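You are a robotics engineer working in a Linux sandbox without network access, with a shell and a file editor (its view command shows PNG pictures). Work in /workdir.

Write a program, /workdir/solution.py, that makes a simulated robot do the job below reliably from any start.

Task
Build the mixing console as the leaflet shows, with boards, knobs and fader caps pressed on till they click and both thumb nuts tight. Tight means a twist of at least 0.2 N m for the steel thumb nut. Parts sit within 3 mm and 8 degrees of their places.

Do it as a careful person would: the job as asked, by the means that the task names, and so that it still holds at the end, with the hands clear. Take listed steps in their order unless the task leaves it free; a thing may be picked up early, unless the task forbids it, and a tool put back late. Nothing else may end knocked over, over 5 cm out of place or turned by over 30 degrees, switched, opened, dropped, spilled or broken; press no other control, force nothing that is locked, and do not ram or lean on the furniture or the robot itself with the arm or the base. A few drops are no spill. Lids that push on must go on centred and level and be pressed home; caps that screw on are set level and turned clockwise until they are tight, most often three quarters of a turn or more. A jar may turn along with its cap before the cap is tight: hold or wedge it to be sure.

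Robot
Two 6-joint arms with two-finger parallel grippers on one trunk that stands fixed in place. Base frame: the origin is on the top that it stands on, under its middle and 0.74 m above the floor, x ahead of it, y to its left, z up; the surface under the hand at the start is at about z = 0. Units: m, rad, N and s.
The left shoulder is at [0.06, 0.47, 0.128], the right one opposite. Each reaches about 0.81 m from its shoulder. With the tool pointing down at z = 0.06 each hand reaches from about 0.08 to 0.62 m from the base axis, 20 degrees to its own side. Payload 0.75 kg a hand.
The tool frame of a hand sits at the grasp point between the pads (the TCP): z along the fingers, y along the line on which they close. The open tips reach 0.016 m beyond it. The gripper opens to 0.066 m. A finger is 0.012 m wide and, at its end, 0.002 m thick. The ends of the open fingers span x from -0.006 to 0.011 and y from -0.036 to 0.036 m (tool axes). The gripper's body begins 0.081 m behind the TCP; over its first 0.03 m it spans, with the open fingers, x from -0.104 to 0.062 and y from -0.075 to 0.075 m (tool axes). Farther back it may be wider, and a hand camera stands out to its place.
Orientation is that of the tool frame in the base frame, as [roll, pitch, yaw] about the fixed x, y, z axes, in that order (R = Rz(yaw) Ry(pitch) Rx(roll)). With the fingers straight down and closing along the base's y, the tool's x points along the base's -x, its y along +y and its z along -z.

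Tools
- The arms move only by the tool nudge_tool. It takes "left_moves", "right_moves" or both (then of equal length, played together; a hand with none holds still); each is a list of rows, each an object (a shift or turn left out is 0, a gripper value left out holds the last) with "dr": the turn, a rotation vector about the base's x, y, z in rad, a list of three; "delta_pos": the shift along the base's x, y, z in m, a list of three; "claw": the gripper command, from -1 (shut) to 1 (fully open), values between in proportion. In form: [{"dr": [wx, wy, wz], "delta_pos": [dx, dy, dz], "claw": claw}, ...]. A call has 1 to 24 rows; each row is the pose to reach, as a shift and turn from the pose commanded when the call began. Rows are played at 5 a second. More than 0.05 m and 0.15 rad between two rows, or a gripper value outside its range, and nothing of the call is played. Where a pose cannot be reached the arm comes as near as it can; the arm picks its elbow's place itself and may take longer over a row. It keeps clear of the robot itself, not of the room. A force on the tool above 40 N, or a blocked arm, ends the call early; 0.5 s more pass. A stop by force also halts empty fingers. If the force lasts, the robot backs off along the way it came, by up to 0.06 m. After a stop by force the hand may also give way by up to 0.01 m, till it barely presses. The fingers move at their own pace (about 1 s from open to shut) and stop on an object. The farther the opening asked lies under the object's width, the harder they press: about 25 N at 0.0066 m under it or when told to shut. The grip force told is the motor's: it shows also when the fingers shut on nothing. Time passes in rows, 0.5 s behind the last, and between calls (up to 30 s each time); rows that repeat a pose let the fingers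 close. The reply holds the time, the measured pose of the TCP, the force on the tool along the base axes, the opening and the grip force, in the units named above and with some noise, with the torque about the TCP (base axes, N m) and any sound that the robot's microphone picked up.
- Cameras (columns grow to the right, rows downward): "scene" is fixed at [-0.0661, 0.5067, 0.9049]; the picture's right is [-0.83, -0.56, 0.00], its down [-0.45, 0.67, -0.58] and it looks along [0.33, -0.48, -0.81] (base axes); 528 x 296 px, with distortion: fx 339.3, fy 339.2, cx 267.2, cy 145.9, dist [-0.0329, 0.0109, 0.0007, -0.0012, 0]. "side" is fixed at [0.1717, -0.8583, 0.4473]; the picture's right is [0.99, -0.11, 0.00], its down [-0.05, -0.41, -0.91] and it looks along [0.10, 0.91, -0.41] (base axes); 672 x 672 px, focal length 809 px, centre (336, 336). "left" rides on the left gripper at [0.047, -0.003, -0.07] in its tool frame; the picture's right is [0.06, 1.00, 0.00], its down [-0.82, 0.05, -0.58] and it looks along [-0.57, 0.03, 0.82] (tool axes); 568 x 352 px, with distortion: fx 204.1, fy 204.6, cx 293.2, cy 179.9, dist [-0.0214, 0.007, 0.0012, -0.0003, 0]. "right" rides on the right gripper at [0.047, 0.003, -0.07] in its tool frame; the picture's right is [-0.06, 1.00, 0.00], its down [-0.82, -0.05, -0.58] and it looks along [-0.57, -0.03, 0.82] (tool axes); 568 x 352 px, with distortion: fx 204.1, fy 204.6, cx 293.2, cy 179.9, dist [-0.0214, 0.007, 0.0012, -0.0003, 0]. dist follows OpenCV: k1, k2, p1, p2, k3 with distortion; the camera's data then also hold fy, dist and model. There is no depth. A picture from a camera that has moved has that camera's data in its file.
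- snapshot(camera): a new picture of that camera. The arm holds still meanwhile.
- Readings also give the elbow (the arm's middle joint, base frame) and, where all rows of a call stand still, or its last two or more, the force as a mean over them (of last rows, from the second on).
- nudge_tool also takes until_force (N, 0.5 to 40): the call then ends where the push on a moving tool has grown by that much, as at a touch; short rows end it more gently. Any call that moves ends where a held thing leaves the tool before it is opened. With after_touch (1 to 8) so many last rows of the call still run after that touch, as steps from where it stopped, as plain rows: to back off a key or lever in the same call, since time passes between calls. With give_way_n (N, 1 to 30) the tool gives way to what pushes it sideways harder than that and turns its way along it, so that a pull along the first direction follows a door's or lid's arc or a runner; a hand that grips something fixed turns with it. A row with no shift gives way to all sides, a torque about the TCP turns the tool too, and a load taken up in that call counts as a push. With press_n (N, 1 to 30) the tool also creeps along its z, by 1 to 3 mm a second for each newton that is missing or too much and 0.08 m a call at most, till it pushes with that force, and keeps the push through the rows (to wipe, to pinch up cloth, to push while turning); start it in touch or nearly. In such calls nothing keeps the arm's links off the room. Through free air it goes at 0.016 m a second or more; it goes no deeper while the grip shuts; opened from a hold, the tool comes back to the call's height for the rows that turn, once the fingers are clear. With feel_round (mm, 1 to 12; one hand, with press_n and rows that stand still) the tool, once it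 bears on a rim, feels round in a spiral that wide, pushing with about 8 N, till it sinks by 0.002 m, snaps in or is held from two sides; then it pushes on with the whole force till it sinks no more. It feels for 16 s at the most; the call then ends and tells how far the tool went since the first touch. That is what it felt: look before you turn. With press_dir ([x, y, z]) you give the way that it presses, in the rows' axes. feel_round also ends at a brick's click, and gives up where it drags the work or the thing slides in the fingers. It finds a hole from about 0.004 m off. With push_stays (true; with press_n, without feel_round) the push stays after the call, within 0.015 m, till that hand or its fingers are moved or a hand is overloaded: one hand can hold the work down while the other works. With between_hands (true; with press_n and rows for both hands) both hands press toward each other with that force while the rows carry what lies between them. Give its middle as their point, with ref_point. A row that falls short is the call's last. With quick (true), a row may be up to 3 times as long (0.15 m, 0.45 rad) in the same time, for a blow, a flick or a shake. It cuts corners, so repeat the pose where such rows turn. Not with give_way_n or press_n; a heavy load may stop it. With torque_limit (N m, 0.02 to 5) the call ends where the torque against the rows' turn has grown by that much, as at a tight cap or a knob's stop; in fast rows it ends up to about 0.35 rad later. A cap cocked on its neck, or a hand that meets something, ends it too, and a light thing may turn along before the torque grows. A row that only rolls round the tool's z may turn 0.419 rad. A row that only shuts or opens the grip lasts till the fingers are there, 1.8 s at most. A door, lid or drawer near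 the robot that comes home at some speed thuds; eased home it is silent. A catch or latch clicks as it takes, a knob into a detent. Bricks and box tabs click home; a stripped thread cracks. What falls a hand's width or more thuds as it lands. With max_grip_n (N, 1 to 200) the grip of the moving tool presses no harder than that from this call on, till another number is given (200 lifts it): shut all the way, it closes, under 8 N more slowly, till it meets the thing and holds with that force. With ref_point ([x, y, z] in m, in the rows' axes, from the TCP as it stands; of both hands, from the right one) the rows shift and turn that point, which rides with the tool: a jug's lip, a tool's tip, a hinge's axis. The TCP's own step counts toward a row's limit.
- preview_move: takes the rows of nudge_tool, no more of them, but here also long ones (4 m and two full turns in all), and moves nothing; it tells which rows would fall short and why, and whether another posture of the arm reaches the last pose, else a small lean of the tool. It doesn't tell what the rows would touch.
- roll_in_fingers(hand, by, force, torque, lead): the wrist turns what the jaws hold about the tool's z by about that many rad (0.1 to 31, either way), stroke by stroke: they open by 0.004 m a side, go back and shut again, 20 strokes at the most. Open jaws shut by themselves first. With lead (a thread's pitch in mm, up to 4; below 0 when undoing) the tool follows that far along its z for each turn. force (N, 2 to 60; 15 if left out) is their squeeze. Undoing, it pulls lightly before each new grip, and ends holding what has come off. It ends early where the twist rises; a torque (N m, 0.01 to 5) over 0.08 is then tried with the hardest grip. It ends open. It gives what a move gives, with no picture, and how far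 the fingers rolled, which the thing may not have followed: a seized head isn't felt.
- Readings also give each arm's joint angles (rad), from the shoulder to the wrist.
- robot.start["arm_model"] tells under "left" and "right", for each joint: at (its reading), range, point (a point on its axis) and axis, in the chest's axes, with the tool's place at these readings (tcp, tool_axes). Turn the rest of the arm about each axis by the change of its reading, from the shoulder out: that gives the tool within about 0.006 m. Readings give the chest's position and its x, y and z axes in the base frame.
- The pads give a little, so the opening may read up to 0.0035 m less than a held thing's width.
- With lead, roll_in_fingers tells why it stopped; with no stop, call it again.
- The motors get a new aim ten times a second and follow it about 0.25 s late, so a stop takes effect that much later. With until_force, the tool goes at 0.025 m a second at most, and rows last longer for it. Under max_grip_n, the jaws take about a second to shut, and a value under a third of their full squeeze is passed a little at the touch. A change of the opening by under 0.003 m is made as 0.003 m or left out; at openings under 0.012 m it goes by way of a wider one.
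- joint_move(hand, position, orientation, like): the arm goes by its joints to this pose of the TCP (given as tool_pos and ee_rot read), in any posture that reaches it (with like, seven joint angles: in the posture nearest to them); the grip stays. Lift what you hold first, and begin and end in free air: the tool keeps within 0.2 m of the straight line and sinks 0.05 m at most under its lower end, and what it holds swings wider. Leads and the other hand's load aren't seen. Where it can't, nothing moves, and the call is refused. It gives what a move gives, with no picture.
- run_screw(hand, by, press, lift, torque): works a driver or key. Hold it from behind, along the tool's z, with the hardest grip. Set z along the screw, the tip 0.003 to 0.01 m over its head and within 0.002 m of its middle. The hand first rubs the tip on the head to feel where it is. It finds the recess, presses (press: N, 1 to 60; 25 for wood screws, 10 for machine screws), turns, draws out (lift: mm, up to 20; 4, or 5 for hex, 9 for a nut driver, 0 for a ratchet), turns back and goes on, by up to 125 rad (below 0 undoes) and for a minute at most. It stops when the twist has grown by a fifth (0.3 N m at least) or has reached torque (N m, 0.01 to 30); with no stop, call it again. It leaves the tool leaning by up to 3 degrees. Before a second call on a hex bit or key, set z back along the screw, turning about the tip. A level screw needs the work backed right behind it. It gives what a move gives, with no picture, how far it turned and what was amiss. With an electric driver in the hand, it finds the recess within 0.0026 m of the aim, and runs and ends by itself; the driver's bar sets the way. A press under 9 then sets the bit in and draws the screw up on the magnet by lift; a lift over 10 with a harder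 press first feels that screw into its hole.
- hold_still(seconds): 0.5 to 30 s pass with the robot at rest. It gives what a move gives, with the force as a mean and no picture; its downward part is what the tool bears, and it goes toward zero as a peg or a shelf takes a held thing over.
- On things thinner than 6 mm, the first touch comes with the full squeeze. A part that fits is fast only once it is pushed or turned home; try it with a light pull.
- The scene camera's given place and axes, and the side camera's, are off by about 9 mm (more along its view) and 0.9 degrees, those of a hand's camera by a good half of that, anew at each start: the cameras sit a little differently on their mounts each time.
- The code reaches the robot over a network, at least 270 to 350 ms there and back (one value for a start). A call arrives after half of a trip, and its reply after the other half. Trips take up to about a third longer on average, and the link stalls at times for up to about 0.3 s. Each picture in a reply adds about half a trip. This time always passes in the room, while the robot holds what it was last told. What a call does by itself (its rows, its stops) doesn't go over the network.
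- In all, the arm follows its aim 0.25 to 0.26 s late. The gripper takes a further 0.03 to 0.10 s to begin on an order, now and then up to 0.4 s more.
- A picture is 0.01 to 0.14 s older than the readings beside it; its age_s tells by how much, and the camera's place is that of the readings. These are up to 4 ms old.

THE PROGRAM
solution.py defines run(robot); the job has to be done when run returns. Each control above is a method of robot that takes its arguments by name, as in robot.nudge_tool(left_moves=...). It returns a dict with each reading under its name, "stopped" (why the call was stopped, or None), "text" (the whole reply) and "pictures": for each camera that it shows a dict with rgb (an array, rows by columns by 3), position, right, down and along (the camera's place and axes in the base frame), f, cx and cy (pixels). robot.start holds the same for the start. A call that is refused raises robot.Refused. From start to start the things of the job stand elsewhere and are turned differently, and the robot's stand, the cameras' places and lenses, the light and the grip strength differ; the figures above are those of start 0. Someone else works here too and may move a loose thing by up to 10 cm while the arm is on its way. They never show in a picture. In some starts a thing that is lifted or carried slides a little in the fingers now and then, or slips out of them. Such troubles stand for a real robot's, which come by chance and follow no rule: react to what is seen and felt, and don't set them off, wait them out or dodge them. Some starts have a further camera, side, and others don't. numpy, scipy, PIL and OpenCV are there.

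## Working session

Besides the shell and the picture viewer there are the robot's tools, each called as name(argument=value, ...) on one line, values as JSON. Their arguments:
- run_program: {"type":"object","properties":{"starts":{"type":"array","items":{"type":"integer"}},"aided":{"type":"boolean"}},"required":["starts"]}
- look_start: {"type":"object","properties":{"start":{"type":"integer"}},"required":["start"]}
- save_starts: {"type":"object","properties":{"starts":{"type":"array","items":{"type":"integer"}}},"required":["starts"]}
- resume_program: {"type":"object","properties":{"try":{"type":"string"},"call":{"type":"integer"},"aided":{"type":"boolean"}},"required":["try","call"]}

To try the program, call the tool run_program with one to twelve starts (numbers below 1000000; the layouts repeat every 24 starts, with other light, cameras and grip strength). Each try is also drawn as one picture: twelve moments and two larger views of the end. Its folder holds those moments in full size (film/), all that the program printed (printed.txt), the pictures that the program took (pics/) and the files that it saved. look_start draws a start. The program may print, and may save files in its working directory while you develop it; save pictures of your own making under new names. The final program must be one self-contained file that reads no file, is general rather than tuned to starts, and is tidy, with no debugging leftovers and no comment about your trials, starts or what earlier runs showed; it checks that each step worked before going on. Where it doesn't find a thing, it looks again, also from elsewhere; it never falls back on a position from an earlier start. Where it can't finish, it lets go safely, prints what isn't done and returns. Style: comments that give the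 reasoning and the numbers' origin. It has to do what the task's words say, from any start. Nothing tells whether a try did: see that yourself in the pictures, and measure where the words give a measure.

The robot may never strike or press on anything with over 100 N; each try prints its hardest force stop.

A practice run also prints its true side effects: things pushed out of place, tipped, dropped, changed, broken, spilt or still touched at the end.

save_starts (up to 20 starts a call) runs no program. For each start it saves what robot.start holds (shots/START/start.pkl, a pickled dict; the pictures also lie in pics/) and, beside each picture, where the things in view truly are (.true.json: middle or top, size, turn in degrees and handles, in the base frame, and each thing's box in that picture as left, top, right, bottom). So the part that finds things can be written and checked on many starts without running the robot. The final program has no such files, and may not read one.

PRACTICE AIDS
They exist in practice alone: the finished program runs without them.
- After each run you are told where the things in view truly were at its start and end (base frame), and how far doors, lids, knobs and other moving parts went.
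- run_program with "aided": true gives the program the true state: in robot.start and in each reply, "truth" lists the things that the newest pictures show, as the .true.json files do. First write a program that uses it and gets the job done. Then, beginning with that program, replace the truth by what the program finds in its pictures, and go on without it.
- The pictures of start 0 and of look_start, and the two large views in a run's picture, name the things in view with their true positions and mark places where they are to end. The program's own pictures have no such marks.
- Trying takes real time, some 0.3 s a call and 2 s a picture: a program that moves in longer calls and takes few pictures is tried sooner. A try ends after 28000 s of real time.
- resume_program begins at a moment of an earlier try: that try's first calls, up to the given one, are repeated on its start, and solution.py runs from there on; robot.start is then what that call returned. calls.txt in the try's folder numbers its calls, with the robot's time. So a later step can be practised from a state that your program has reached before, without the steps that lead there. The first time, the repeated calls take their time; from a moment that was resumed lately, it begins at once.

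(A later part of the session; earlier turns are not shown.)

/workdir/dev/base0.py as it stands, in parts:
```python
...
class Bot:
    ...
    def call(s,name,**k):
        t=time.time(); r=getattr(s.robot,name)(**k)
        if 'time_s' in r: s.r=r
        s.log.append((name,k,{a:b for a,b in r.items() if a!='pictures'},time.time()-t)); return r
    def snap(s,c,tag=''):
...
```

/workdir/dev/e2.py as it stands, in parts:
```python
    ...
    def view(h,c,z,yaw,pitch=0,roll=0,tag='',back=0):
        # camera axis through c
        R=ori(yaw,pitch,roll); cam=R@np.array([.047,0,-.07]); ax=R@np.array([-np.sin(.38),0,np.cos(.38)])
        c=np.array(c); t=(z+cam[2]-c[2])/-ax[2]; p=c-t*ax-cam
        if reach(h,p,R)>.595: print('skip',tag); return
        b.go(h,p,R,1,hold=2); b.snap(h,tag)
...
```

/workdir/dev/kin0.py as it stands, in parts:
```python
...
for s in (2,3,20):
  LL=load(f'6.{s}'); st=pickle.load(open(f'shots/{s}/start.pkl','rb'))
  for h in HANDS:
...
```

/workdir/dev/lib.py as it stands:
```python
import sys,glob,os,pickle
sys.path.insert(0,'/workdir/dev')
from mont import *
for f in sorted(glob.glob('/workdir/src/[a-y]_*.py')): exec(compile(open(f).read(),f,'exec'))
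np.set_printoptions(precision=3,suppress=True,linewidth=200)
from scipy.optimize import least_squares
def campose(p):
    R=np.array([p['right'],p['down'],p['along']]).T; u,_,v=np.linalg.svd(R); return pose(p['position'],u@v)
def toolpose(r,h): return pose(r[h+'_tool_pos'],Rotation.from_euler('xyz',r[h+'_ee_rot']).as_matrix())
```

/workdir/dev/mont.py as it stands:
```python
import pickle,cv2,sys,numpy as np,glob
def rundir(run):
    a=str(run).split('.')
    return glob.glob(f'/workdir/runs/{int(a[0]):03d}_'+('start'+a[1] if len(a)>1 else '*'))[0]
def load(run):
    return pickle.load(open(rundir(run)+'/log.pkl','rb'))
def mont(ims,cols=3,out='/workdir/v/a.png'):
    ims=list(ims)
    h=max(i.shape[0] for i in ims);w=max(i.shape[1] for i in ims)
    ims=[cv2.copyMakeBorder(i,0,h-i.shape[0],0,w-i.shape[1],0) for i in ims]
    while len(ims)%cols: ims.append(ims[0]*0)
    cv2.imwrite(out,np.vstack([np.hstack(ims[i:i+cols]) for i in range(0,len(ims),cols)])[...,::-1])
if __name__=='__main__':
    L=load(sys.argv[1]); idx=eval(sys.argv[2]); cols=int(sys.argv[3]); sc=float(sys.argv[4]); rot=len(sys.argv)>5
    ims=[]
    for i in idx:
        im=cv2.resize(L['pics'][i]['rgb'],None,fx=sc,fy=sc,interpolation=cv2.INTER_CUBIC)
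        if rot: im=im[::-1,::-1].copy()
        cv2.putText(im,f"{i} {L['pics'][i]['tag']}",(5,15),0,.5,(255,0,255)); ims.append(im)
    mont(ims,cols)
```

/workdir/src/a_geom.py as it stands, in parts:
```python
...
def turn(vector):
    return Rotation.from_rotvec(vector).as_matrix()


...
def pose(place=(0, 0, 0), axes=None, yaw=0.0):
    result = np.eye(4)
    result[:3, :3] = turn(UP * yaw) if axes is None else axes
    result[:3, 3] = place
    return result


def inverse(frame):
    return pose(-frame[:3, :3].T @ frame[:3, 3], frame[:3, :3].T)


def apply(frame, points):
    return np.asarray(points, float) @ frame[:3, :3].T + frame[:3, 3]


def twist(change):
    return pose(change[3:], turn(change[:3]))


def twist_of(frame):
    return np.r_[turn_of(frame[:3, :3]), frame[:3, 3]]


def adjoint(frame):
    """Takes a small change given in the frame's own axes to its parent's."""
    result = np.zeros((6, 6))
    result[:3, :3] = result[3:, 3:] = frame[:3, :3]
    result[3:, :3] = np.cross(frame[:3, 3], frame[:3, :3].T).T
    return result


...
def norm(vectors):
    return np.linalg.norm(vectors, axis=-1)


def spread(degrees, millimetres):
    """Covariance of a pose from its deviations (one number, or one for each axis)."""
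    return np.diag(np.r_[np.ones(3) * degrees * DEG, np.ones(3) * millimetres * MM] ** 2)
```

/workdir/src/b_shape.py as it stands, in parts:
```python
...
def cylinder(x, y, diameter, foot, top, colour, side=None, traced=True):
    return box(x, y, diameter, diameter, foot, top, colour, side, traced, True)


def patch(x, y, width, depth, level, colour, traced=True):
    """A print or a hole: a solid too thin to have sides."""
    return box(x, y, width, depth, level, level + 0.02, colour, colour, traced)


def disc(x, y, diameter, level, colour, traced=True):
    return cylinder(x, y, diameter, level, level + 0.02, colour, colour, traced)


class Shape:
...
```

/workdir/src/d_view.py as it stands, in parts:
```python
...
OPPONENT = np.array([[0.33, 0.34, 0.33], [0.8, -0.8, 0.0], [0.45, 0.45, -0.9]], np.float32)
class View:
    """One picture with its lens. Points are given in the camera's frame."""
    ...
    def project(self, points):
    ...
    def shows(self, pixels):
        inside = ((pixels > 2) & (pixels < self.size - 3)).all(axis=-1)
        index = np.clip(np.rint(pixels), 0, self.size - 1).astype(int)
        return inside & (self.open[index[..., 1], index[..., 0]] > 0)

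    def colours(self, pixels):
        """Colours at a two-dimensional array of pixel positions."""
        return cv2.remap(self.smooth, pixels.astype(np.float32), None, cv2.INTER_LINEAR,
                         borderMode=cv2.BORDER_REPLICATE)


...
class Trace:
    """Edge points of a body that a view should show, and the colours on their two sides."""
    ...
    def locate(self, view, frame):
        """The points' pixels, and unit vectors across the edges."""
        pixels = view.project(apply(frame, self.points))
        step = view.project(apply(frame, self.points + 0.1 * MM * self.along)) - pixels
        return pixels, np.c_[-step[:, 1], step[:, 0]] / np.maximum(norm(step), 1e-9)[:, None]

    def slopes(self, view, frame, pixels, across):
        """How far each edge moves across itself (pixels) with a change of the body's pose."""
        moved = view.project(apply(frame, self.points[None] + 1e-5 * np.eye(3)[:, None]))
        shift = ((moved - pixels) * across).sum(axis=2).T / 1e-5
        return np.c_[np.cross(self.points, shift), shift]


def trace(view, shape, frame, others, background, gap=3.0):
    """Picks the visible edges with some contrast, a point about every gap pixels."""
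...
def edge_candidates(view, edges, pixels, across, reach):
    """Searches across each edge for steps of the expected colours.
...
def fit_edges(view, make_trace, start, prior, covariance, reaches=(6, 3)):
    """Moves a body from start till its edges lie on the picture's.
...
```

```bash
cd /workdir; cat >> src/d_view.py <<'E'

def best_guess(view, edges, frame, changes, width):
    """Of many changes of a pose, the one with the right colours width pixels beside its edges."""
    pick = np.unique(np.linspace(0, len(edges) - 1, 70).astype(int))
    turns = frame[:3, :3] @ turn(changes[:, :3])
    seen = edges.points[pick] @ turns.transpose(0, 2, 1) + apply(frame, changes[:, 3:])[:, None]
    pixels = view.project(seen.astype(np.float32))
    across = edges.locate(view, frame)[1][pick] * width
    step = (view.colours(pixels + across) - view.colours(pixels - across)) @ OPPONENT.T
    expected = (edges.after - edges.before)[pick] @ OPPONENT.T
    match = np.maximum((step * expected).sum(axis=2) / norm(expected), 0)
    score = np.minimum(match / (0.35 * norm(expected)), 1) * (match / (norm(step) + 1e-6)) ** 2
    return frame @ twist(changes[np.argmax((score * view.shows(pixels)).sum(axis=1))])


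GUESSES = np.vstack([np.zeros(6), np.random.default_rng(0).normal(size=(899, 6))])


def search(view, make_trace, frame, covariance):
    """Tries poses all over what the covariance allows, then closer round the best one."""
    scales, axes = np.linalg.eigh(covariance)
    root = axes * np.sqrt(np.maximum(scales, 0))
    for _ in range(4):
        edges = make_trace(frame)
        if len(edges) < 6:
            break
        doubt = np.percentile(norm(edges.slopes(view, frame, *edges.locate(view, frame)) @ root), 75)
        if doubt < 1.8:
            break
        guesses = GUESSES[:int(np.clip(15 * doubt ** 2, 100, len(GUESSES)))]
        frame = best_guess(view, edges, frame, 1.3 * guesses @ root.T, np.clip(0.45 * doubt, 1.5, 7))
        root = root * 0.4
    return frame

E
cat > src/e_fingers.py <<'E'

# ---------------------------------------------------------------------------
# The fingers as their own camera sees them. They tell how the camera sits on
# its mount, and they hide part of each picture.
# ---------------------------------------------------------------------------

# Straight outline edges of the finger on the tool's +y side (mm, tool axes, y
# from its pad), triangulated from pictures at several openings: along the
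# back, across the tip, and along the far side of the pad.
FINGER_EDGES = np.array([[[12.8, 30.0, -35.0], [4.8, 1.4, 16.5]],
                         [[4.7, 0.0, 16.5], [-4.7, -0.2, 15.5]],
                         [[-4.7, -0.2, 15.5], [-33.9, 8.4, -55.0]]])
# The stretch of each edge that is clear of corners and of the finger's root.
FINGER_STRETCHES = (np.linspace(0.35, 0.95, 24), np.linspace(0.2, 0.8, 8), np.linspace(0.05, 0.9, 30))
# The rounded root of the finger, which stands out towards the camera.
FINGER_ROOT = np.array([[21.8, 5.6, -44.9], [22.2, 25.6, -43.6], [23.3, 26.4, -49.5],
                        [20.1, 25.9, -56.6], [14.2, 27.0, -57.6], [13.5, 28.0, -66.0], [10.0, 7.0, -66.0]])


def on_finger(points, side, opening):
    return (points * MM + [0, opening / 2, 0]) * [1, side, 1]


def finger_trace(view, tool, opening):
    """The fingers' edges in the tool's frame; tool is that frame in the camera's."""
    points, along = [], []
    for side in (1, -1):
        for (start, end), stretch in zip(on_finger(FINGER_EDGES, side, opening), FINGER_STRETCHES):
            points.append(start + np.outer(stretch, end - start))
            along.append(np.tile(side * (end - start) / norm(end - start), (len(stretch), 1)))
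    points, along = np.concatenate(points), np.concatenate(along)
    keep = view.shows(view.project(apply(tool, points)))
    dark, behind = np.full((keep.sum(), 3), 35.0), np.full((keep.sum(), 3), 125.0)
    result = Trace(points[keep], along[keep], dark, behind)
    result.keep = keep  #DEV
    return result


def hide_fingers(view, tool, opening):
    for side in (1, -1):
        edges = view.project(apply(tool, on_finger(FINGER_EDGES.reshape(-1, 3), side, opening)))
        root = view.project(apply(tool, on_finger(FINGER_ROOT, side, opening)))
        for corners in (np.vstack([edges, root[-2:]]), root):
            hull = cv2.convexHull(np.rint(corners).astype(np.int32))
            cv2.fillConvexPoly(view.open, hull, 0)
            cv2.polylines(view.open, [hull], True, 0, 5)

E
cat > dev/fing1.py <<'E'
from lib import *
import time
NOM={h:twist(np.r_[w,.0472,y,-.0701]) for h,w,y in(('left',(-.4894,-.4620,1.4603),-.0028),('right',(-.4686,-.4978,1.5754),.0028))}
groups=[]
for s in sorted(map(int,os.listdir('shots'))):
    st=pickle.load(open(f'shots/{s}/start.pkl','rb'))
    for h in HANDS:
        g=[(View(st['pictures'][h]),st[h+'_opening'])]
        if s in (2,3,7,20):
            P=[q for q in load(f'6.{s}')['pics'] if q['cam']==h]
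            g+=[(View(q),q['read'][h+'_opening']) for q in P if q['tag']=='finger' and q['read'][h+'_opening']>.005]
        C=spread(.5,5); T0=inverse(NOM[h]); A=adjoint(NOM[h]); C=A@C@A.T
        v,o=g[0]; mk=lambda T:finger_trace(v,T,o); t=time.time()
        T=search(v,mk,T0,C); f=fit_edges(v,mk,T,T0,C,(12,6,3))
        groups.append([s,h,g,f.frame,C]); 
        if f.share<.8: print(s,h,f.share,f.count,time.time()-t)
E0=FINGER_EDGES.copy()
for it in range(5):
    H=np.eye(18)/3**2; b=H@(E0-FINGER_EDGES).ravel(); rs=[]
    for G in groups:
        s,h,g,T,C=G; Hc=np.zeros((24,24)); bc=np.zeros(24)
        S=np.linalg.inv(C); Hc[:6,:6]=S; bc[:6]=S@twist_of(inverse(T)@inverse(NOM[h]))
        for v,o in g:
            e=finger_trace(v,T,o); px,ac=e.locate(v,T); J=e.slopes(v,T,px,ac); off,w=edge_candidates(v,e,px,ac,3)
            w=w*np.exp(-.5*(off/1.5)**2); k=w.argmax(1); off=off[np.arange(len(k)),k]; w=w.max(1)*10
            Jp=np.zeros((124,3,2,3)); Js=np.zeros((124,3)); Js[e.keep]=J[:,3:]; i=0
            for sd in(1,-1):
                for n,stt in enumerate(FINGER_STRETCHES):
                    for u in stt: Jp[i,n,0]=Js[i]*[1,sd,1]*MM*(1-u); Jp[i,n,1]=Js[i]*[1,sd,1]*MM*u; i+=1
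            J=np.c_[J,Jp.reshape(124,18)[e.keep]]; Hc+=(J.T*w)@J; bc+=J.T@(w*off); rs.append(np.sqrt((w*off**2).sum()/w.sum()))
        G[3]=T@twist(np.linalg.solve(Hc[:6,:6],bc[:6])); K=np.linalg.solve(Hc[:6,:6],Hc[:6,6:]); G.append(K)
        H+=Hc[6:,6:]-Hc[6:,:6]@K; b+=bc[6:]-K.T@bc[:6]
    d=np.linalg.solve(H,b); FINGER_EDGES+=d.reshape(3,2,3)
    for G in groups: G[3]=G[3]@twist(-G.pop()@d)
    print(np.mean(rs),np.max(rs))
print(FINGER_EDGES.round(2).tolist())
X=np.array([twist_of(inverse(NOM[G[1]])@inverse(G[3]))*np.r_[[1/DEG]*3,[1e3]*3] for G in groups])
for k in(0,1): print(X[k::2].mean(0),X[k::2].std(0),np.abs(X[k::2]).max(0))
for G,x in zip(groups,X):
    if len(G[2])>1: print(G[:2],x)
E
python3 dev/fing1.py
```

```text
0.37564135788661634 1.0311888584207418
0.2717933823501796 0.44953109212366477
0.25948289715070283 0.43580532898525065
0.26010643364251007 0.4380777597585733
0.26038237315058177 0.4360444107425324
[[[18.02, 25.16, -36.15], [7.54, 1.74, 17.09]], [[4.58, -0.08, 17.22], [-4.71, -0.07, 15.58]], [[-2.79, 0.08, 14.81], [-29.28, 7.49, -56.75]]]
[ 0.005  0.429  0.029 -0.946  0.277  1.335] [0.288 0.289 0.288 3.038 2.95  7.116] [ 0.78   1.2    0.623  7.756  6.311 15.029]
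[-0.041 -0.134  0.006  0.144  0.582 -0.492] [0.243 0.271 0.27  2.896 3.483 6.949] [ 0.771  0.818  0.701  6.294  8.608 12.905]
[2, 'left'] [ 0.086  0.516 -0.398 -3.265 -4.881  9.824]
[2, 'right'] [ 0.012  0.32   0.041 -4.439  4.09  -0.674]
[3, 'left'] [ 0.329  0.437 -0.081  1.984  0.418 -2.262]
[3, 'right'] [ 0.092  0.18  -0.258  6.294 -0.804 -7.098]
[7, 'left'] [-0.336 -0.169 -0.019 -5.357 -0.749 10.862]
[7, 'right'] [ 0.471  0.109  0.085 -0.455  4.148  2.996]
[20, 'left'] [ 0.249  0.904  0.005  3.998  2.67  15.029]
[20, 'right'] [ 0.308 -0.262 -0.006  3.182  3.334 -4.536]
```

```bash
cd /workdir; python3 - <<'E'
s=open('src/e_fingers.py').read()
a=s.index('FINGER_EDGES = '); b=s.index('# The stretch')
s=s[:a]+'''FINGER_EDGES = np.array([[[18.0, 25.15, -36.15], [7.55, 1.75, 17.1]],
                         [[4.6, -0.08, 17.2], [-4.7, -0.07, 15.6]],
                         [[-2.8, 0.08, 14.8], [-29.3, 7.5, -56.75]]])
'''+s[b:]
open('src/e_fingers.py','w').write(s)
E
cat > dev/pmodels.py <<'E'
from lib import *
COL=dict(red=(195,55,50),yellow=(225,185,45),green=(45,135,65),blue=(50,90,185))
BLACK,STEEL,CREAM,SLATE,BRASS,WOOD,WHITE,MAT=(35,35,35),(190,190,190),(215,210,190),(75,75,82),(200,160,65),(120,85,70),(235,235,230),(115,140,122)
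LANES=(-60,-20,20,60)
PP=dict(
case=dict(sy=-18,sw=26,sl=72,cy=-1,cw=20,cl=5,ch=8,px=11,py0=-66,py1=30,pd=8,ph=8,ind=3.5,inh=15,chx=127,chw=12,chl=165,chh=30,wy=81,wt=3,wh=25,std=6,sth=48,stx=100,sty=58,hxd=11.5,hxh=25,fy=58,fw=49.6,fl=31.6,ft=2.5,fh=8,tx=-97,ty=-50,td=32,th=17,kx=98,ky0=35,ky1=55,kd=13,kh=19),
plate=dict(w=240,l=165,sy=-31,sw=5,sl=54,hy=14,hd=9,sd=7.2,wy=58,ww=42,wl=24,ly=-71,lw=24,ll=8,hx=103,hdy=29,hw=10,hl=64,h0=17,h1=27),
board=dict(w=34,l=108,t=1.6,hx=-11,hy=48,hd=5.5,fy=-13,fw=12,fl=60,fh=11,sw=2,sl=50,lw=2,ll=8,ly=-23,lh=28,py=32,pw=14,pl=14,ph=11,sd=6,sh=32,cx=4,cy=46,cw=9,cl=7,ch=3),
meter=dict(w=48,l=30,h=21,dw=43,dl=21,dy=2),
cap=dict(w=14,l=22,h=13,sw=1.3,sl=12.5),
knob=dict(d=17.5,h=15.5,d2=15.5,td=12),
nut=dict(d=25,z0=4,hd=6.2,bd=16))
def model(kind,col=None):
    class P: pass
    P.__dict__; p=P(); p.__dict__.update(PP[kind])
    if kind=='case':
        S=[box(0,0,244,163,0,3,SLATE,traced=False)]
        for x,c in zip(LANES,COL.values()):
            S+=[patch(x,p.sy,p.sw,p.sl,3,c),box(x,p.cy,p.cw,p.cl,3,p.ch,(55,55,55))]
            for y in (p.py0,p.py1):
                S+=[cylinder(x+d,y,p.pd,3,p.ph,BRASS,(60,45,20)) for d in(p.px,-p.px)]+[cylinder(x-p.px,y,p.ind,p.ph,p.inh,(90,80,70),(70,55,40))]
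        for s in(1,-1):
            S+=[box(s*p.chx,0,p.chw,p.chl,0,p.chh,WOOD,(50,35,25)),box(0,s*p.wy,242,p.wt,0,p.wh,SLATE),
                cylinder(s*p.stx,-s*p.sty,p.std,p.hxh,p.sth,STEEL,(150,145,135)),cylinder(s*p.stx,-s*p.sty,p.hxd,3,p.hxh,(170,165,155),(55,55,52)),
                box(s*(p.fw+p.ft)/2,p.fy,p.ft,p.fl+2*p.ft,3,p.fh,(55,55,55),(20,20,20))]
            S+=[box(s*15,p.fy+t*(p.fl+p.ft)/2,21,p.ft,3,p.fh,(55,55,55),(20,20,20)) for t in(1,-1)]
        S+=[cylinder(p.tx,p.ty,p.td,3,p.th,(175,100,50),(70,35,15))]+[cylinder(p.kx,y,p.kd,3,p.kh,(55,60,115),(20,20,50)) for y in(p.ky0,p.ky1)]
    if kind=='plate':
        H=(85,105,92)
        S=[box(0,0,p.w,p.l,0,2,CREAM),patch(0,p.wy,p.ww,p.wl,2,H)]
        for x,c in zip(LANES,COL.values()): S+=[patch(x,p.sy,p.sw,p.sl,2,H),disc(x,p.hy,p.hd,2,H),patch(x,p.ly,p.lw,p.ll,2,c)]
        for s in(1,-1):
            S+=[disc(s*100,-s*58,p.sd,2,H),box(s*p.hx,s*p.hdy,p.hw,p.hl,p.h0,p.h1,(195,195,200),(140,138,128))]+[box(s*p.hx,s*p.hdy+t*27,8,8,2,p.h0,STEEL,(140,138,128),False) for t in(1,-1)]
    if kind=='board':
        c=COL[col]
        S=[box(0,0,p.w,p.l,0,p.t,c),disc(p.hx,p.hy,p.hd,p.t,(95,115,100)),disc(p.hx,-p.hy,p.hd,p.t,(95,115,100)),box(0,p.fy,p.fw,p.fl,p.t,p.fh,(215,215,215),.6*np.array(c)+20),patch(0,p.fy,p.sw,p.sl,p.fh,BLACK),
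           box(0,p.ly,p.lw,p.ll,p.fh,p.lh,STEEL,(110,108,90)),box(0,p.py,p.pw,p.pl,p.t,p.ph,(45,80,65)),cylinder(0,p.py,p.sd,p.ph,p.sh,STEEL,(150,150,145)),box(p.cx,p.cy,p.cw,p.cl,p.t,p.ch,(50,50,50))]
    if kind=='meter': S=[box(0,0,p.w,p.l,0,p.h,(50,48,48)),patch(0,p.dy,p.dw,p.dl,p.h,(240,230,185)),patch(11,5,8,3,p.h+.02,COL['red'],False)]
    if kind=='cap': c=COL[col]; S=[box(0,0,p.w,p.l,0,p.h,c,.62*np.array(c)-12),patch(0,0,p.sl,p.sw,p.h,WHITE)]
    if kind=='knob': S=[cylinder(0,0,p.d,0,p.h,BLACK,(28,28,28)),cylinder(0,0,p.d2,p.h,17,BLACK,BLACK),disc(0,0,p.td,17,(175,175,175))]
    if kind=='nut': S=[cylinder(0,0,p.d,p.z0,14,(185,182,180),(95,105,95)),cylinder(0,0,p.bd,0,p.z0,STEEL,(50,60,50),False),disc(0,0,p.hd,14,BLACK)]
    return Shape(S)
def kind_of(n):
    for k,v in (('case','case'),('face','plate'),('board','board'),('meter','meter'),('cap','cap'),('knob','knob'),('nut','nut')):
        if k in n: return v,(n.split()[0] if v in('board','cap') else None)
def true_pose(t):
    T=pose([t['centre'][0],t['centre'][1],t['foot_top_z'][0]],yaw=t['yaw']*DEG)
    return T@pose([0,-.0015,0]) if 'case' in t['name'] else T
NOM={h:twist(np.r_[w,.0472,y,-.0701]) for h,w,y in(('left',(-.4894,-.4620,1.4603),-.0028),('right',(-.4686,-.4978,1.5754),.0028))}
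def mount_of(pics,h):
    A=adjoint(NOM[h]); C=A@spread(.4,np.array([3,3,7]))@A.T; T0=inverse(NOM[h])
    g=[(View(q),q['read'][h+'_opening']) for q in pics if q['cam']==h and q['tag']=='finger' and q['read'][h+'_opening']>.005][::-1]
    v,o=g[0]; mk=lambda T:finger_trace(v,T,o); T=search(v,mk,T0,C); T=fit_edges(v,mk,T,T0,C,(12,6,3)).frame
    for v,o in g:
        f=fit_edges(v,lambda T:finger_trace(v,T,o),T,T0,C); T=T0=f.frame; C=np.linalg.inv(np.linalg.inv(C)+f.information)
    return inverse(T)
def draw(im,v,f,sc):
    if not hasattr(f,'dev'): return
    px,ac=f.dev['edges'].locate(v,f.frame)
    for p,m in zip(px,f.dev['matched']): cv2.circle(im,tuple(np.rint(((p+.5)*sc-.5)*8).astype(int)),8,(0,255,255) if m else (255,0,255),-1,cv2.LINE_AA,3)
E
cat > dev/ba0.py <<'E'
from pmodels import *
import time
obs=[]; ims=[]; mounts={}
for s in (2,3,7,20):
    L=load(f'6.{s}')
    for h in HANDS:
        M=mounts[s,h]=mount_of(L['pics'],h); corr=np.eye(4); first=True
        for i,q in enumerate(L['pics']):
            if q['cam']!=h or q['tag']=='finger': continue
            v=View(q); hide_fingers(v,inverse(M),q['read'][h+'_opening']); W=campose(q)@inverse(NOM[h])
            im=cv2.resize(v.rgb//(2-v.open[...,None]),None,fx=1.7,fy=1.7,interpolation=cv2.INTER_CUBIC); t0=time.time(); out=[]
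            for t in sorted(q['truth'],key=lambda t:-t['size'][1]):
                k,c=kind_of(t['name']); sh=model(k,c); T0=inverse(W@corr@M)@true_pose(t)
                big=k in('case','plate')
                if norm(T0[:3,3])>(.33 if big else .2): continue
                mk=lambda T:trace(v,sh,T,[],MAT)
                if len(mk(T0))<(150 if big else 20): continue
                A=adjoint(inverse(M@T0)); C=A@(spread(3,5) if first else spread(2,4))@A.T
                T=search(v,mk,T0,C); f=fit_edges(v,mk,T,T0,C,(8,4,3))
                if f.share<.6 and big:
                    T=search(v,mk,f.frame,C); f=fit_edges(v,mk,T,T0,C,(8,4,3))
                draw(im,v,f,1.7); out.append((k,round(float(f.share),2),f.count))
                if f.share>.55:
                    obs.append(dict(s=s,i=i,h=h,k=k,c=c,T=f.frame,T0=T0,C=C,t=t))
                    if big and f.count>250: corr=inverse(W)@true_pose(t)@inverse(M@f.frame); first=False
            if s==20 and i%3==0: print(s,h,i,out,round(time.time()-t0,2),twist_of(corr)*np.r_[[1/DEG]*3,[1e3]*3])
            if s==20 and i in(8,15,20,23,27,42,72,86): ims.append(im)
mont(ims,2); pickle.dump((obs,mounts),open('dev/obs.pkl','wb'))
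import collections; print(collections.Counter((o['s'],o['k']) for o in obs))
E
OMP_NUM_THREADS=1 python3 dev/ba0.py
```

```text
20 left 57 [('case', 0.8, 1145)] 0.12 [-3.154 -0.218 -3.896  1.802  1.831  3.486]
20 left 60 [('case', 0.59, 1197), ('plate', 1.0, 300)] 0.25 [-1.886 -1.78  -2.443 -2.927  3.535  1.052]
20 left 63 [('case', 0.76, 1305)] 0.14 [-0.914  2.222 -3.519  4.188  0.853  2.569]
20 left 66 [('case', 0.61, 1311)] 0.16 [-2.895 -1.344 -3.578 -2.366  0.508  2.422]
20 left 69 [('case', 0.83, 1205)] 0.12 [-0.38   2.149 -2.656  5.018 -2.254  4.452]
20 left 72 [('plate', 0.85, 641)] 0.06 [-0.766 -1.506 -1.773 -6.188  0.901  0.367]
20 left 75 [('plate', 0.96, 577)] 0.05 [ 2.11   1.156 -2.282  0.824 -2.448  1.204]
20 left 78 [('plate', 0.86, 803)] 0.06 [ 0.441  1.797 -2.27   4.308  2.221 -0.736]
20 left 81 [('case', 0.86, 145), ('plate', 0.89, 455), ('knob', 1.0, 28)] 0.11 [-2.007 -0.577 -2.292 -1.775  2.566 -0.828]
20 left 84 [('case', 0.73, 713), ('plate', 0.98, 456)] 0.14 [-0.644  2.174 -2.196  3.958  4.466 -0.682]
20 left 87 [('knob', 0.98, 64), ('knob', 1.0, 30)] 0.04 [-0.644  2.174 -2.196  3.958  4.466 -0.682]
20 left 90 [('knob', 1.0, 65)] 0.03 [-0.644  2.174 -2.196  3.958  4.466 -0.682]
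20 right 9 [('case', 0.76, 1089)] 0.11 [-1.265  2.483  0.899  4.168 -7.117 -0.729]
20 right 12 [('case', 0.68, 869), ('board', 0.82, 234)] 0.14 [ 0.855  2.195  1.563 -0.394 -7.808 -0.348]
20 right 15 [('case', 0.7, 1025), ('nut', 0.74, 61), ('cap', 0.68, 25)] 0.15 [-2.332  0.531  1.403  7.89   0.044 -1.397]
20 right 18 [('case', 0.52, 1289)] 0.24 [-2.959 -0.595  0.573 10.323 -2.995 -0.938]
20 right 21 [('case', 0.86, 1125), ('nut', 0.57, 46)] 0.14 [-1.964  0.149  2.174  7.661 -2.784 -2.845]
20 right 24 [('board', 0.43, 229), ('board', 0.83, 278), ('board', 0.76, 220)] 0.1 [-1.964  0.149  2.174  7.661 -2.784 -2.845]
20 right 27 [('board', 0.68, 230), ('board', 0.73, 128)] 0.07 [-1.964  0.149  2.174  7.661 -2.784 -2.845]
20 right 30 [('meter', 0.92, 147), ('cap', 1.0, 27)] 0.04 [-1.964  0.149  2.174  7.661 -2.784 -2.845]
20 right 33 [('meter', 0.88, 145)] 0.03 [-1.964  0.149  2.174  7.661 -2.784 -2.845]
20 right 36 [('case', 0.82, 584)] 0.09 [-0.048  2.144  1.802  4.649 -6.388  0.48 ]
20 right 39 [('case', 0.67, 377), ('board', 0.91, 106), ('board', 0.79, 265), ('nut', 0.74, 47), ('cap', 0.98, 99), ('cap', 0.89, 64), ('cap', 0.9, 48)] 0.18 [-0.871  2.47   2.177  5.409 -2.285 -3.759]
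20 right 42 [('case', 0.66, 313), ('board', 0.9, 98), ('board', 0.86, 321), ('nut', 0.78, 65), ('cap', 1.0, 54), ('cap', 0.98, 55), ('cap', 0.91, 54)] 0.18 [-1.366  2.445  1.866  7.721 -1.722 -3.692]
20 right 45 [('case', 0.51, 480), ('nut', 0.7, 69), ('nut', 0.57, 44), ('cap', 0.67, 124)] 0.2 [-0.046  1.374  0.925  3.134 -7.913 -0.877]
20 right 48 [('case', 0.64, 528), ('nut', 0.52, 65)] 0.11 [-2.037  0.181  1.438  0.911 -3.893 -3.019]
Counter({(3, 'case'): 44, (20, 'case'): 44, (2, 'case'): 40, (7, 'case'): 40, (2, 'board'): 38, (2, 'cap'): 35, (20, 'board'): 32, (3, 'cap'): 31, (7, 'cap'): 30, (3, 'board'): 26, (2, 'plate'): 20, (3, 'plate'): 20, (3, 'nut'): 19, (20, 'plate'): 18, (20, 'cap'): 18, (2, 'knob'): 17, (7, 'nut'): 17, (7, 'plate'): 16, (7, 'board'): 15, (3, 'knob'): 14, (2, 'nut'): 13, (20, 'nut'): 13, (20, 'knob'): 12, (2, 'meter'): 9, (3, 'meter'): 7, (7, 'knob'): 7, (7, 'meter'): 6, (20, 'meter'): 6})
```

View /workdir/v/a.png

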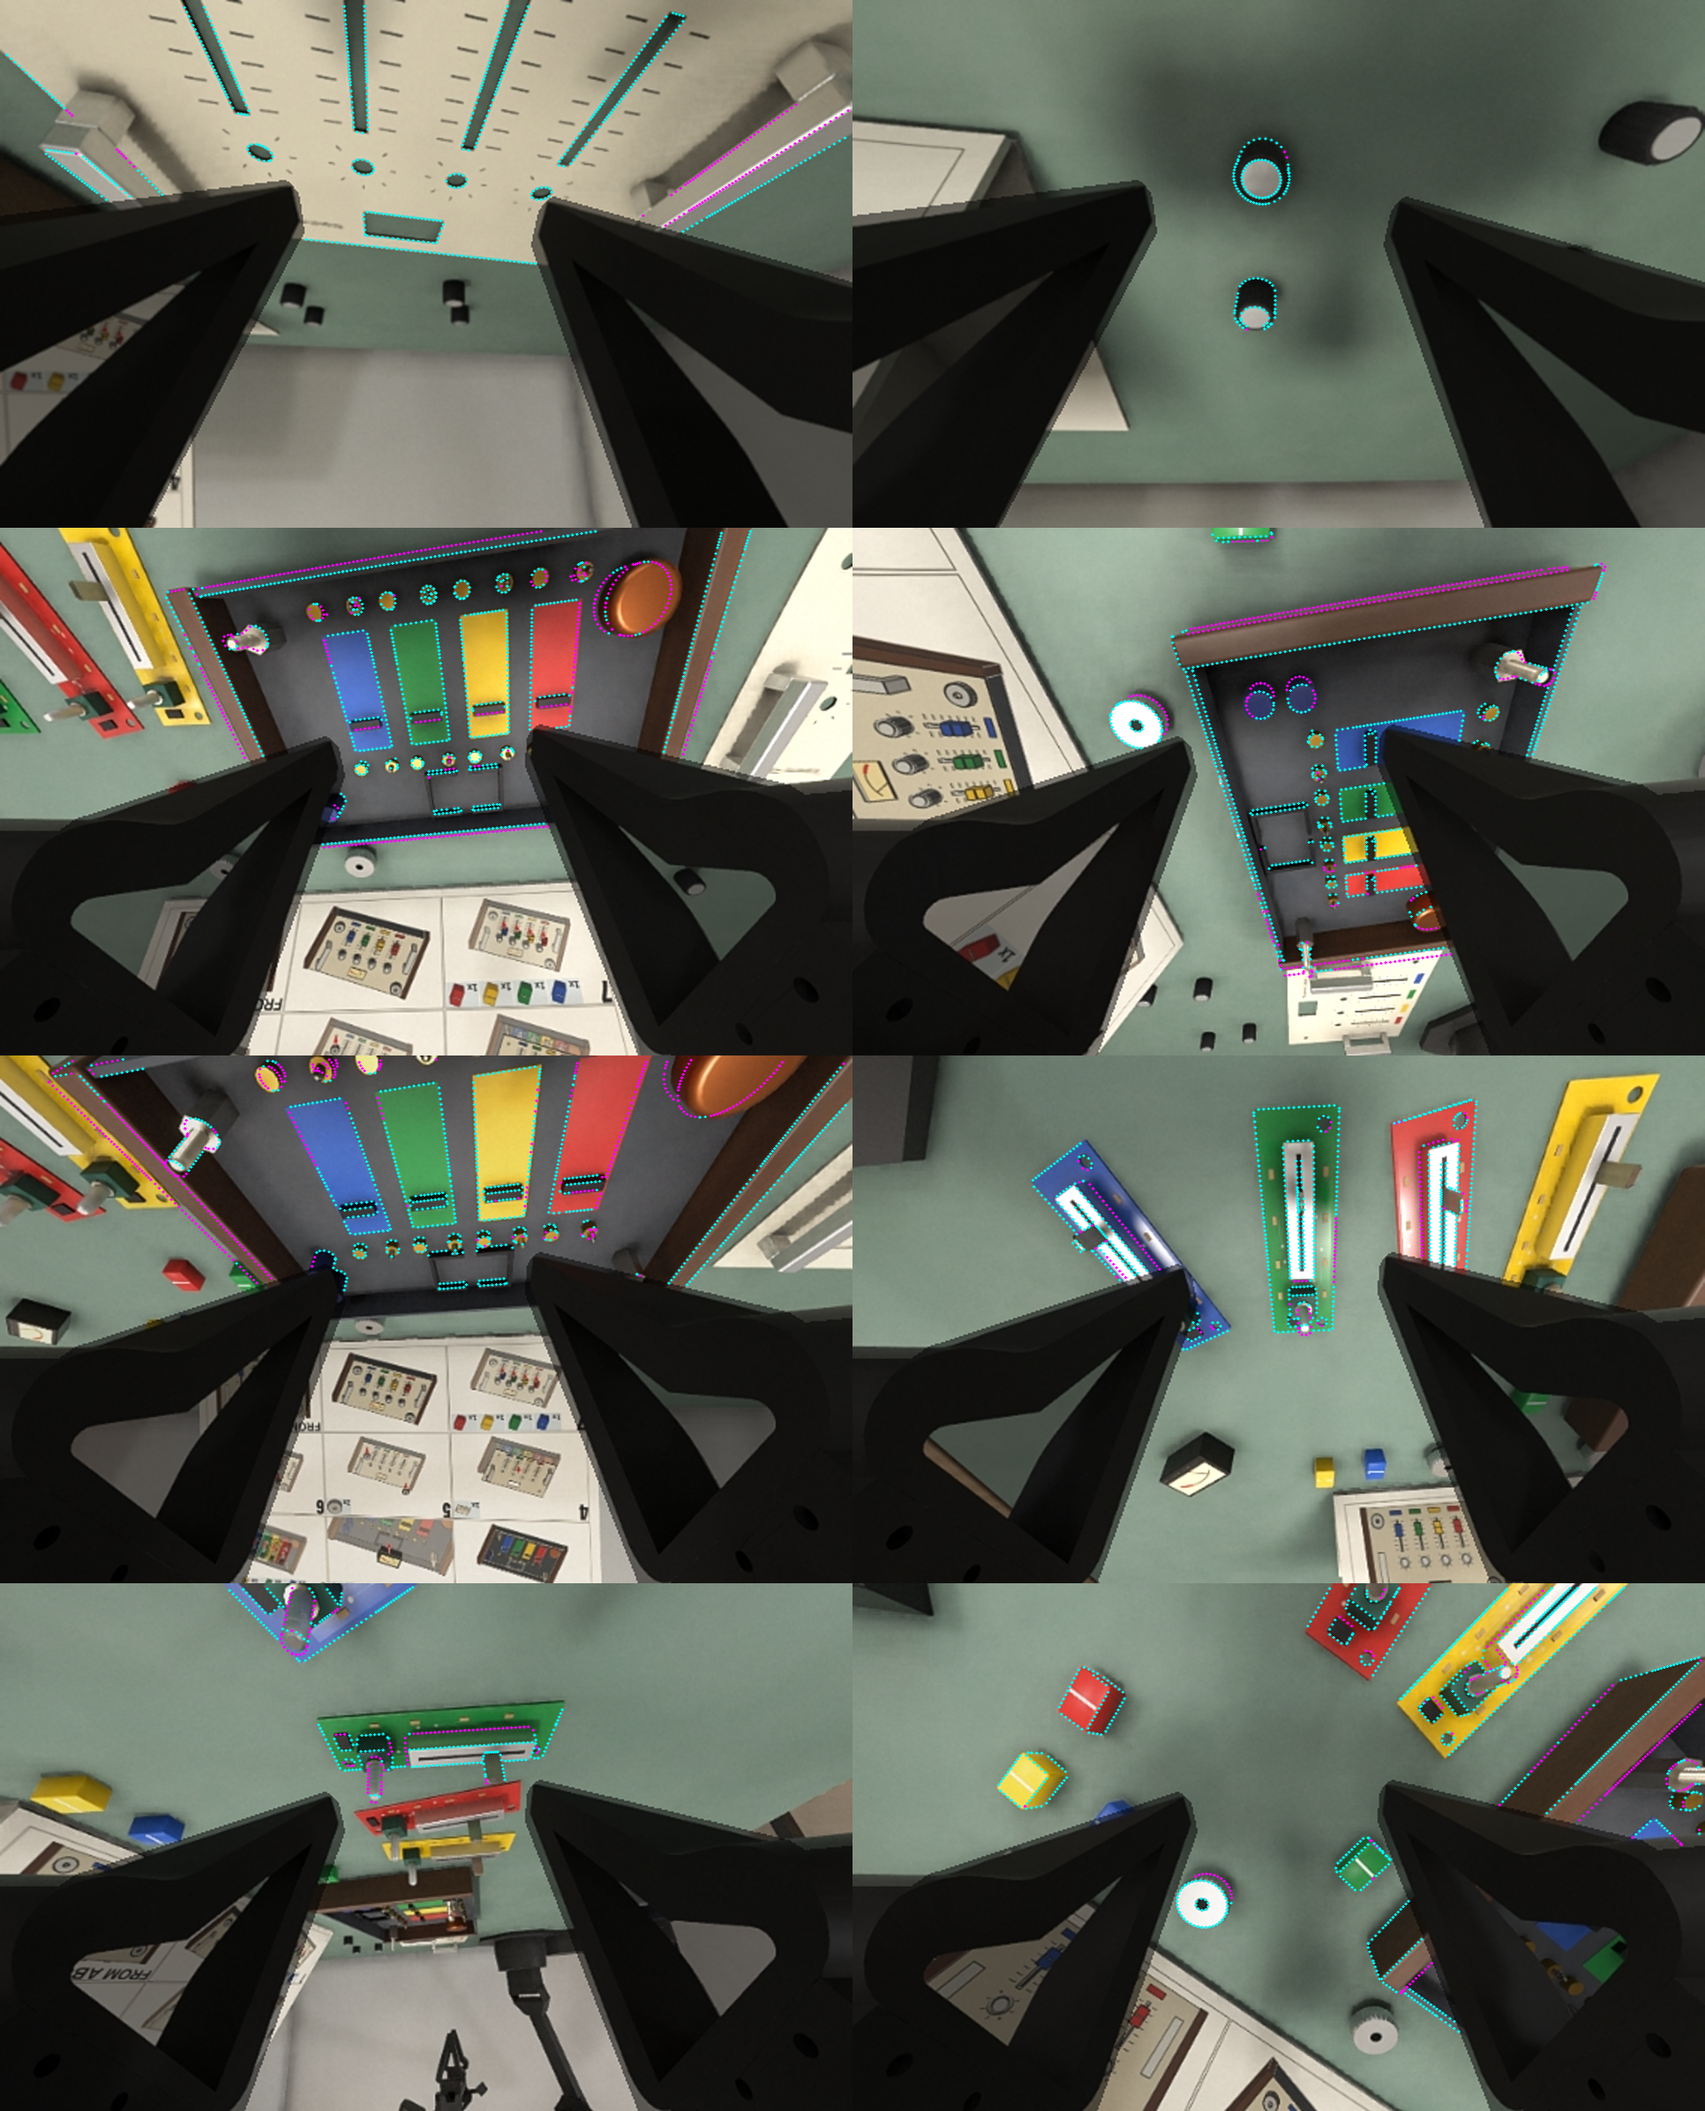

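```bash
cd /workdir && ls -la . src dev runs && wc -l src/* dev/*.py
```

```text
.:
total 48
drwxr-xr-x  9 agent agent 4096 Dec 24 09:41 .
drwxr-xr-x 22 root  root  4096 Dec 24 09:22 ..
drwxr-xr-x  2 agent agent 4096 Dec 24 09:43 dev
-rw-r--r--  1 agent agent 1366 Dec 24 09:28 lay.py
drwxr-xr-x  2 agent agent 4096 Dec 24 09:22 pics
drwxr-xr-x  8 agent agent 4096 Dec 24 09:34 runs
drwxr-xr-x 34 agent agent 4096 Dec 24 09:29 shots
-rw-r--r--  1 agent agent 3982 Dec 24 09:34 solution.py
drwxr-xr-x  2 agent agent 4096 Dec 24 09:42 src
drwxr-xr-x  3 agent agent 4096 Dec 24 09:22 start0
-rw-r--r--  1 agent agent  591 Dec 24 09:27 truth_tab.py
drwxr-xr-x  2 agent agent 4096 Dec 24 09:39 v

dev:
total 560
drwxr-xr-x 2 agent agent   4096 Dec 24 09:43 .
drwxr-xr-x 9 agent agent   4096 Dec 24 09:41 ..
-rw-r--r-- 1 agent agent   1804 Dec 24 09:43 ba0.py
-rw-r--r-- 1 agent agent   2199 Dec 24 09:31 base0.py
-rw-r--r-- 1 agent agent   1111 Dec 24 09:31 e1.py
-rw-r--r-- 1 agent agent   1783 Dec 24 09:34 e2.py
-rw-r--r-- 1 agent agent   1965 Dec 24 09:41 fing0.py
-rw-r--r-- 1 agent agent   2355 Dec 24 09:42 fing1.py
-rw-r--r-- 1 agent agent   1454 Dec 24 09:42 kin0.py
-rw-r--r-- 1 agent agent    502 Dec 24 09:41 lib.py
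-rw-r--r-- 1 agent agent   1013 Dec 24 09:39 mont.py
-rw-r--r-- 1 agent agent 514163 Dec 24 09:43 obs.pkl
-rw-r--r-- 1 agent agent   4855 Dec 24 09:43 pmodels.py
-rw-r--r-- 1 agent agent   2420 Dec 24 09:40 rect0.py

runs:
total 32
drwxr-xr-x 8 agent agent 4096 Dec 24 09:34 .
drwxr-xr-x 9 agent agent 4096 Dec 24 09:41 ..
drwxr-xr-x 4 agent agent 4096 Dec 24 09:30 004_start0
drwxr-xr-x 4 agent agent 4096 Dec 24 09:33 005_start0
drwxr-xr-x 4 agent agent 4096 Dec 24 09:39 006_start2
drwxr-xr-x 4 agent agent 4096 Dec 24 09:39 006_start20
drwxr-xr-x 4 agent agent 4096 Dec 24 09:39 006_start3
drwxr-xr-x 4 agent agent 4096 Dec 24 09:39 006_start7

src:
total 36
drwxr-xr-x 2 agent agent  4096 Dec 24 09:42 .
drwxr-xr-x 9 agent agent  4096 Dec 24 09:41 ..
-rw-r--r-- 1 agent agent  1988 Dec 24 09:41 a_geom.py
-rw-r--r-- 1 agent agent  5623 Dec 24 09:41 b_shape.py
-rw-r--r-- 1 agent agent 10426 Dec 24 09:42 d_view.py
-rw-r--r-- 1 agent agent  2490 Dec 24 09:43 e_fingers.py
   80 src/a_geom.py
  107 src/b_shape.py
  207 src/d_view.py
   47 src/e_fingers.py
   29 dev/ba0.py
   42 dev/base0.py
   19 dev/e1.py
   33 dev/e2.py
   26 dev/fing0.py
   40 dev/fing1.py
   20 dev/kin0.py
    9 dev/lib.py
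   20 dev/mont.py
   60 dev/pmodels.py
   41 dev/rect0.py
  780 total
```

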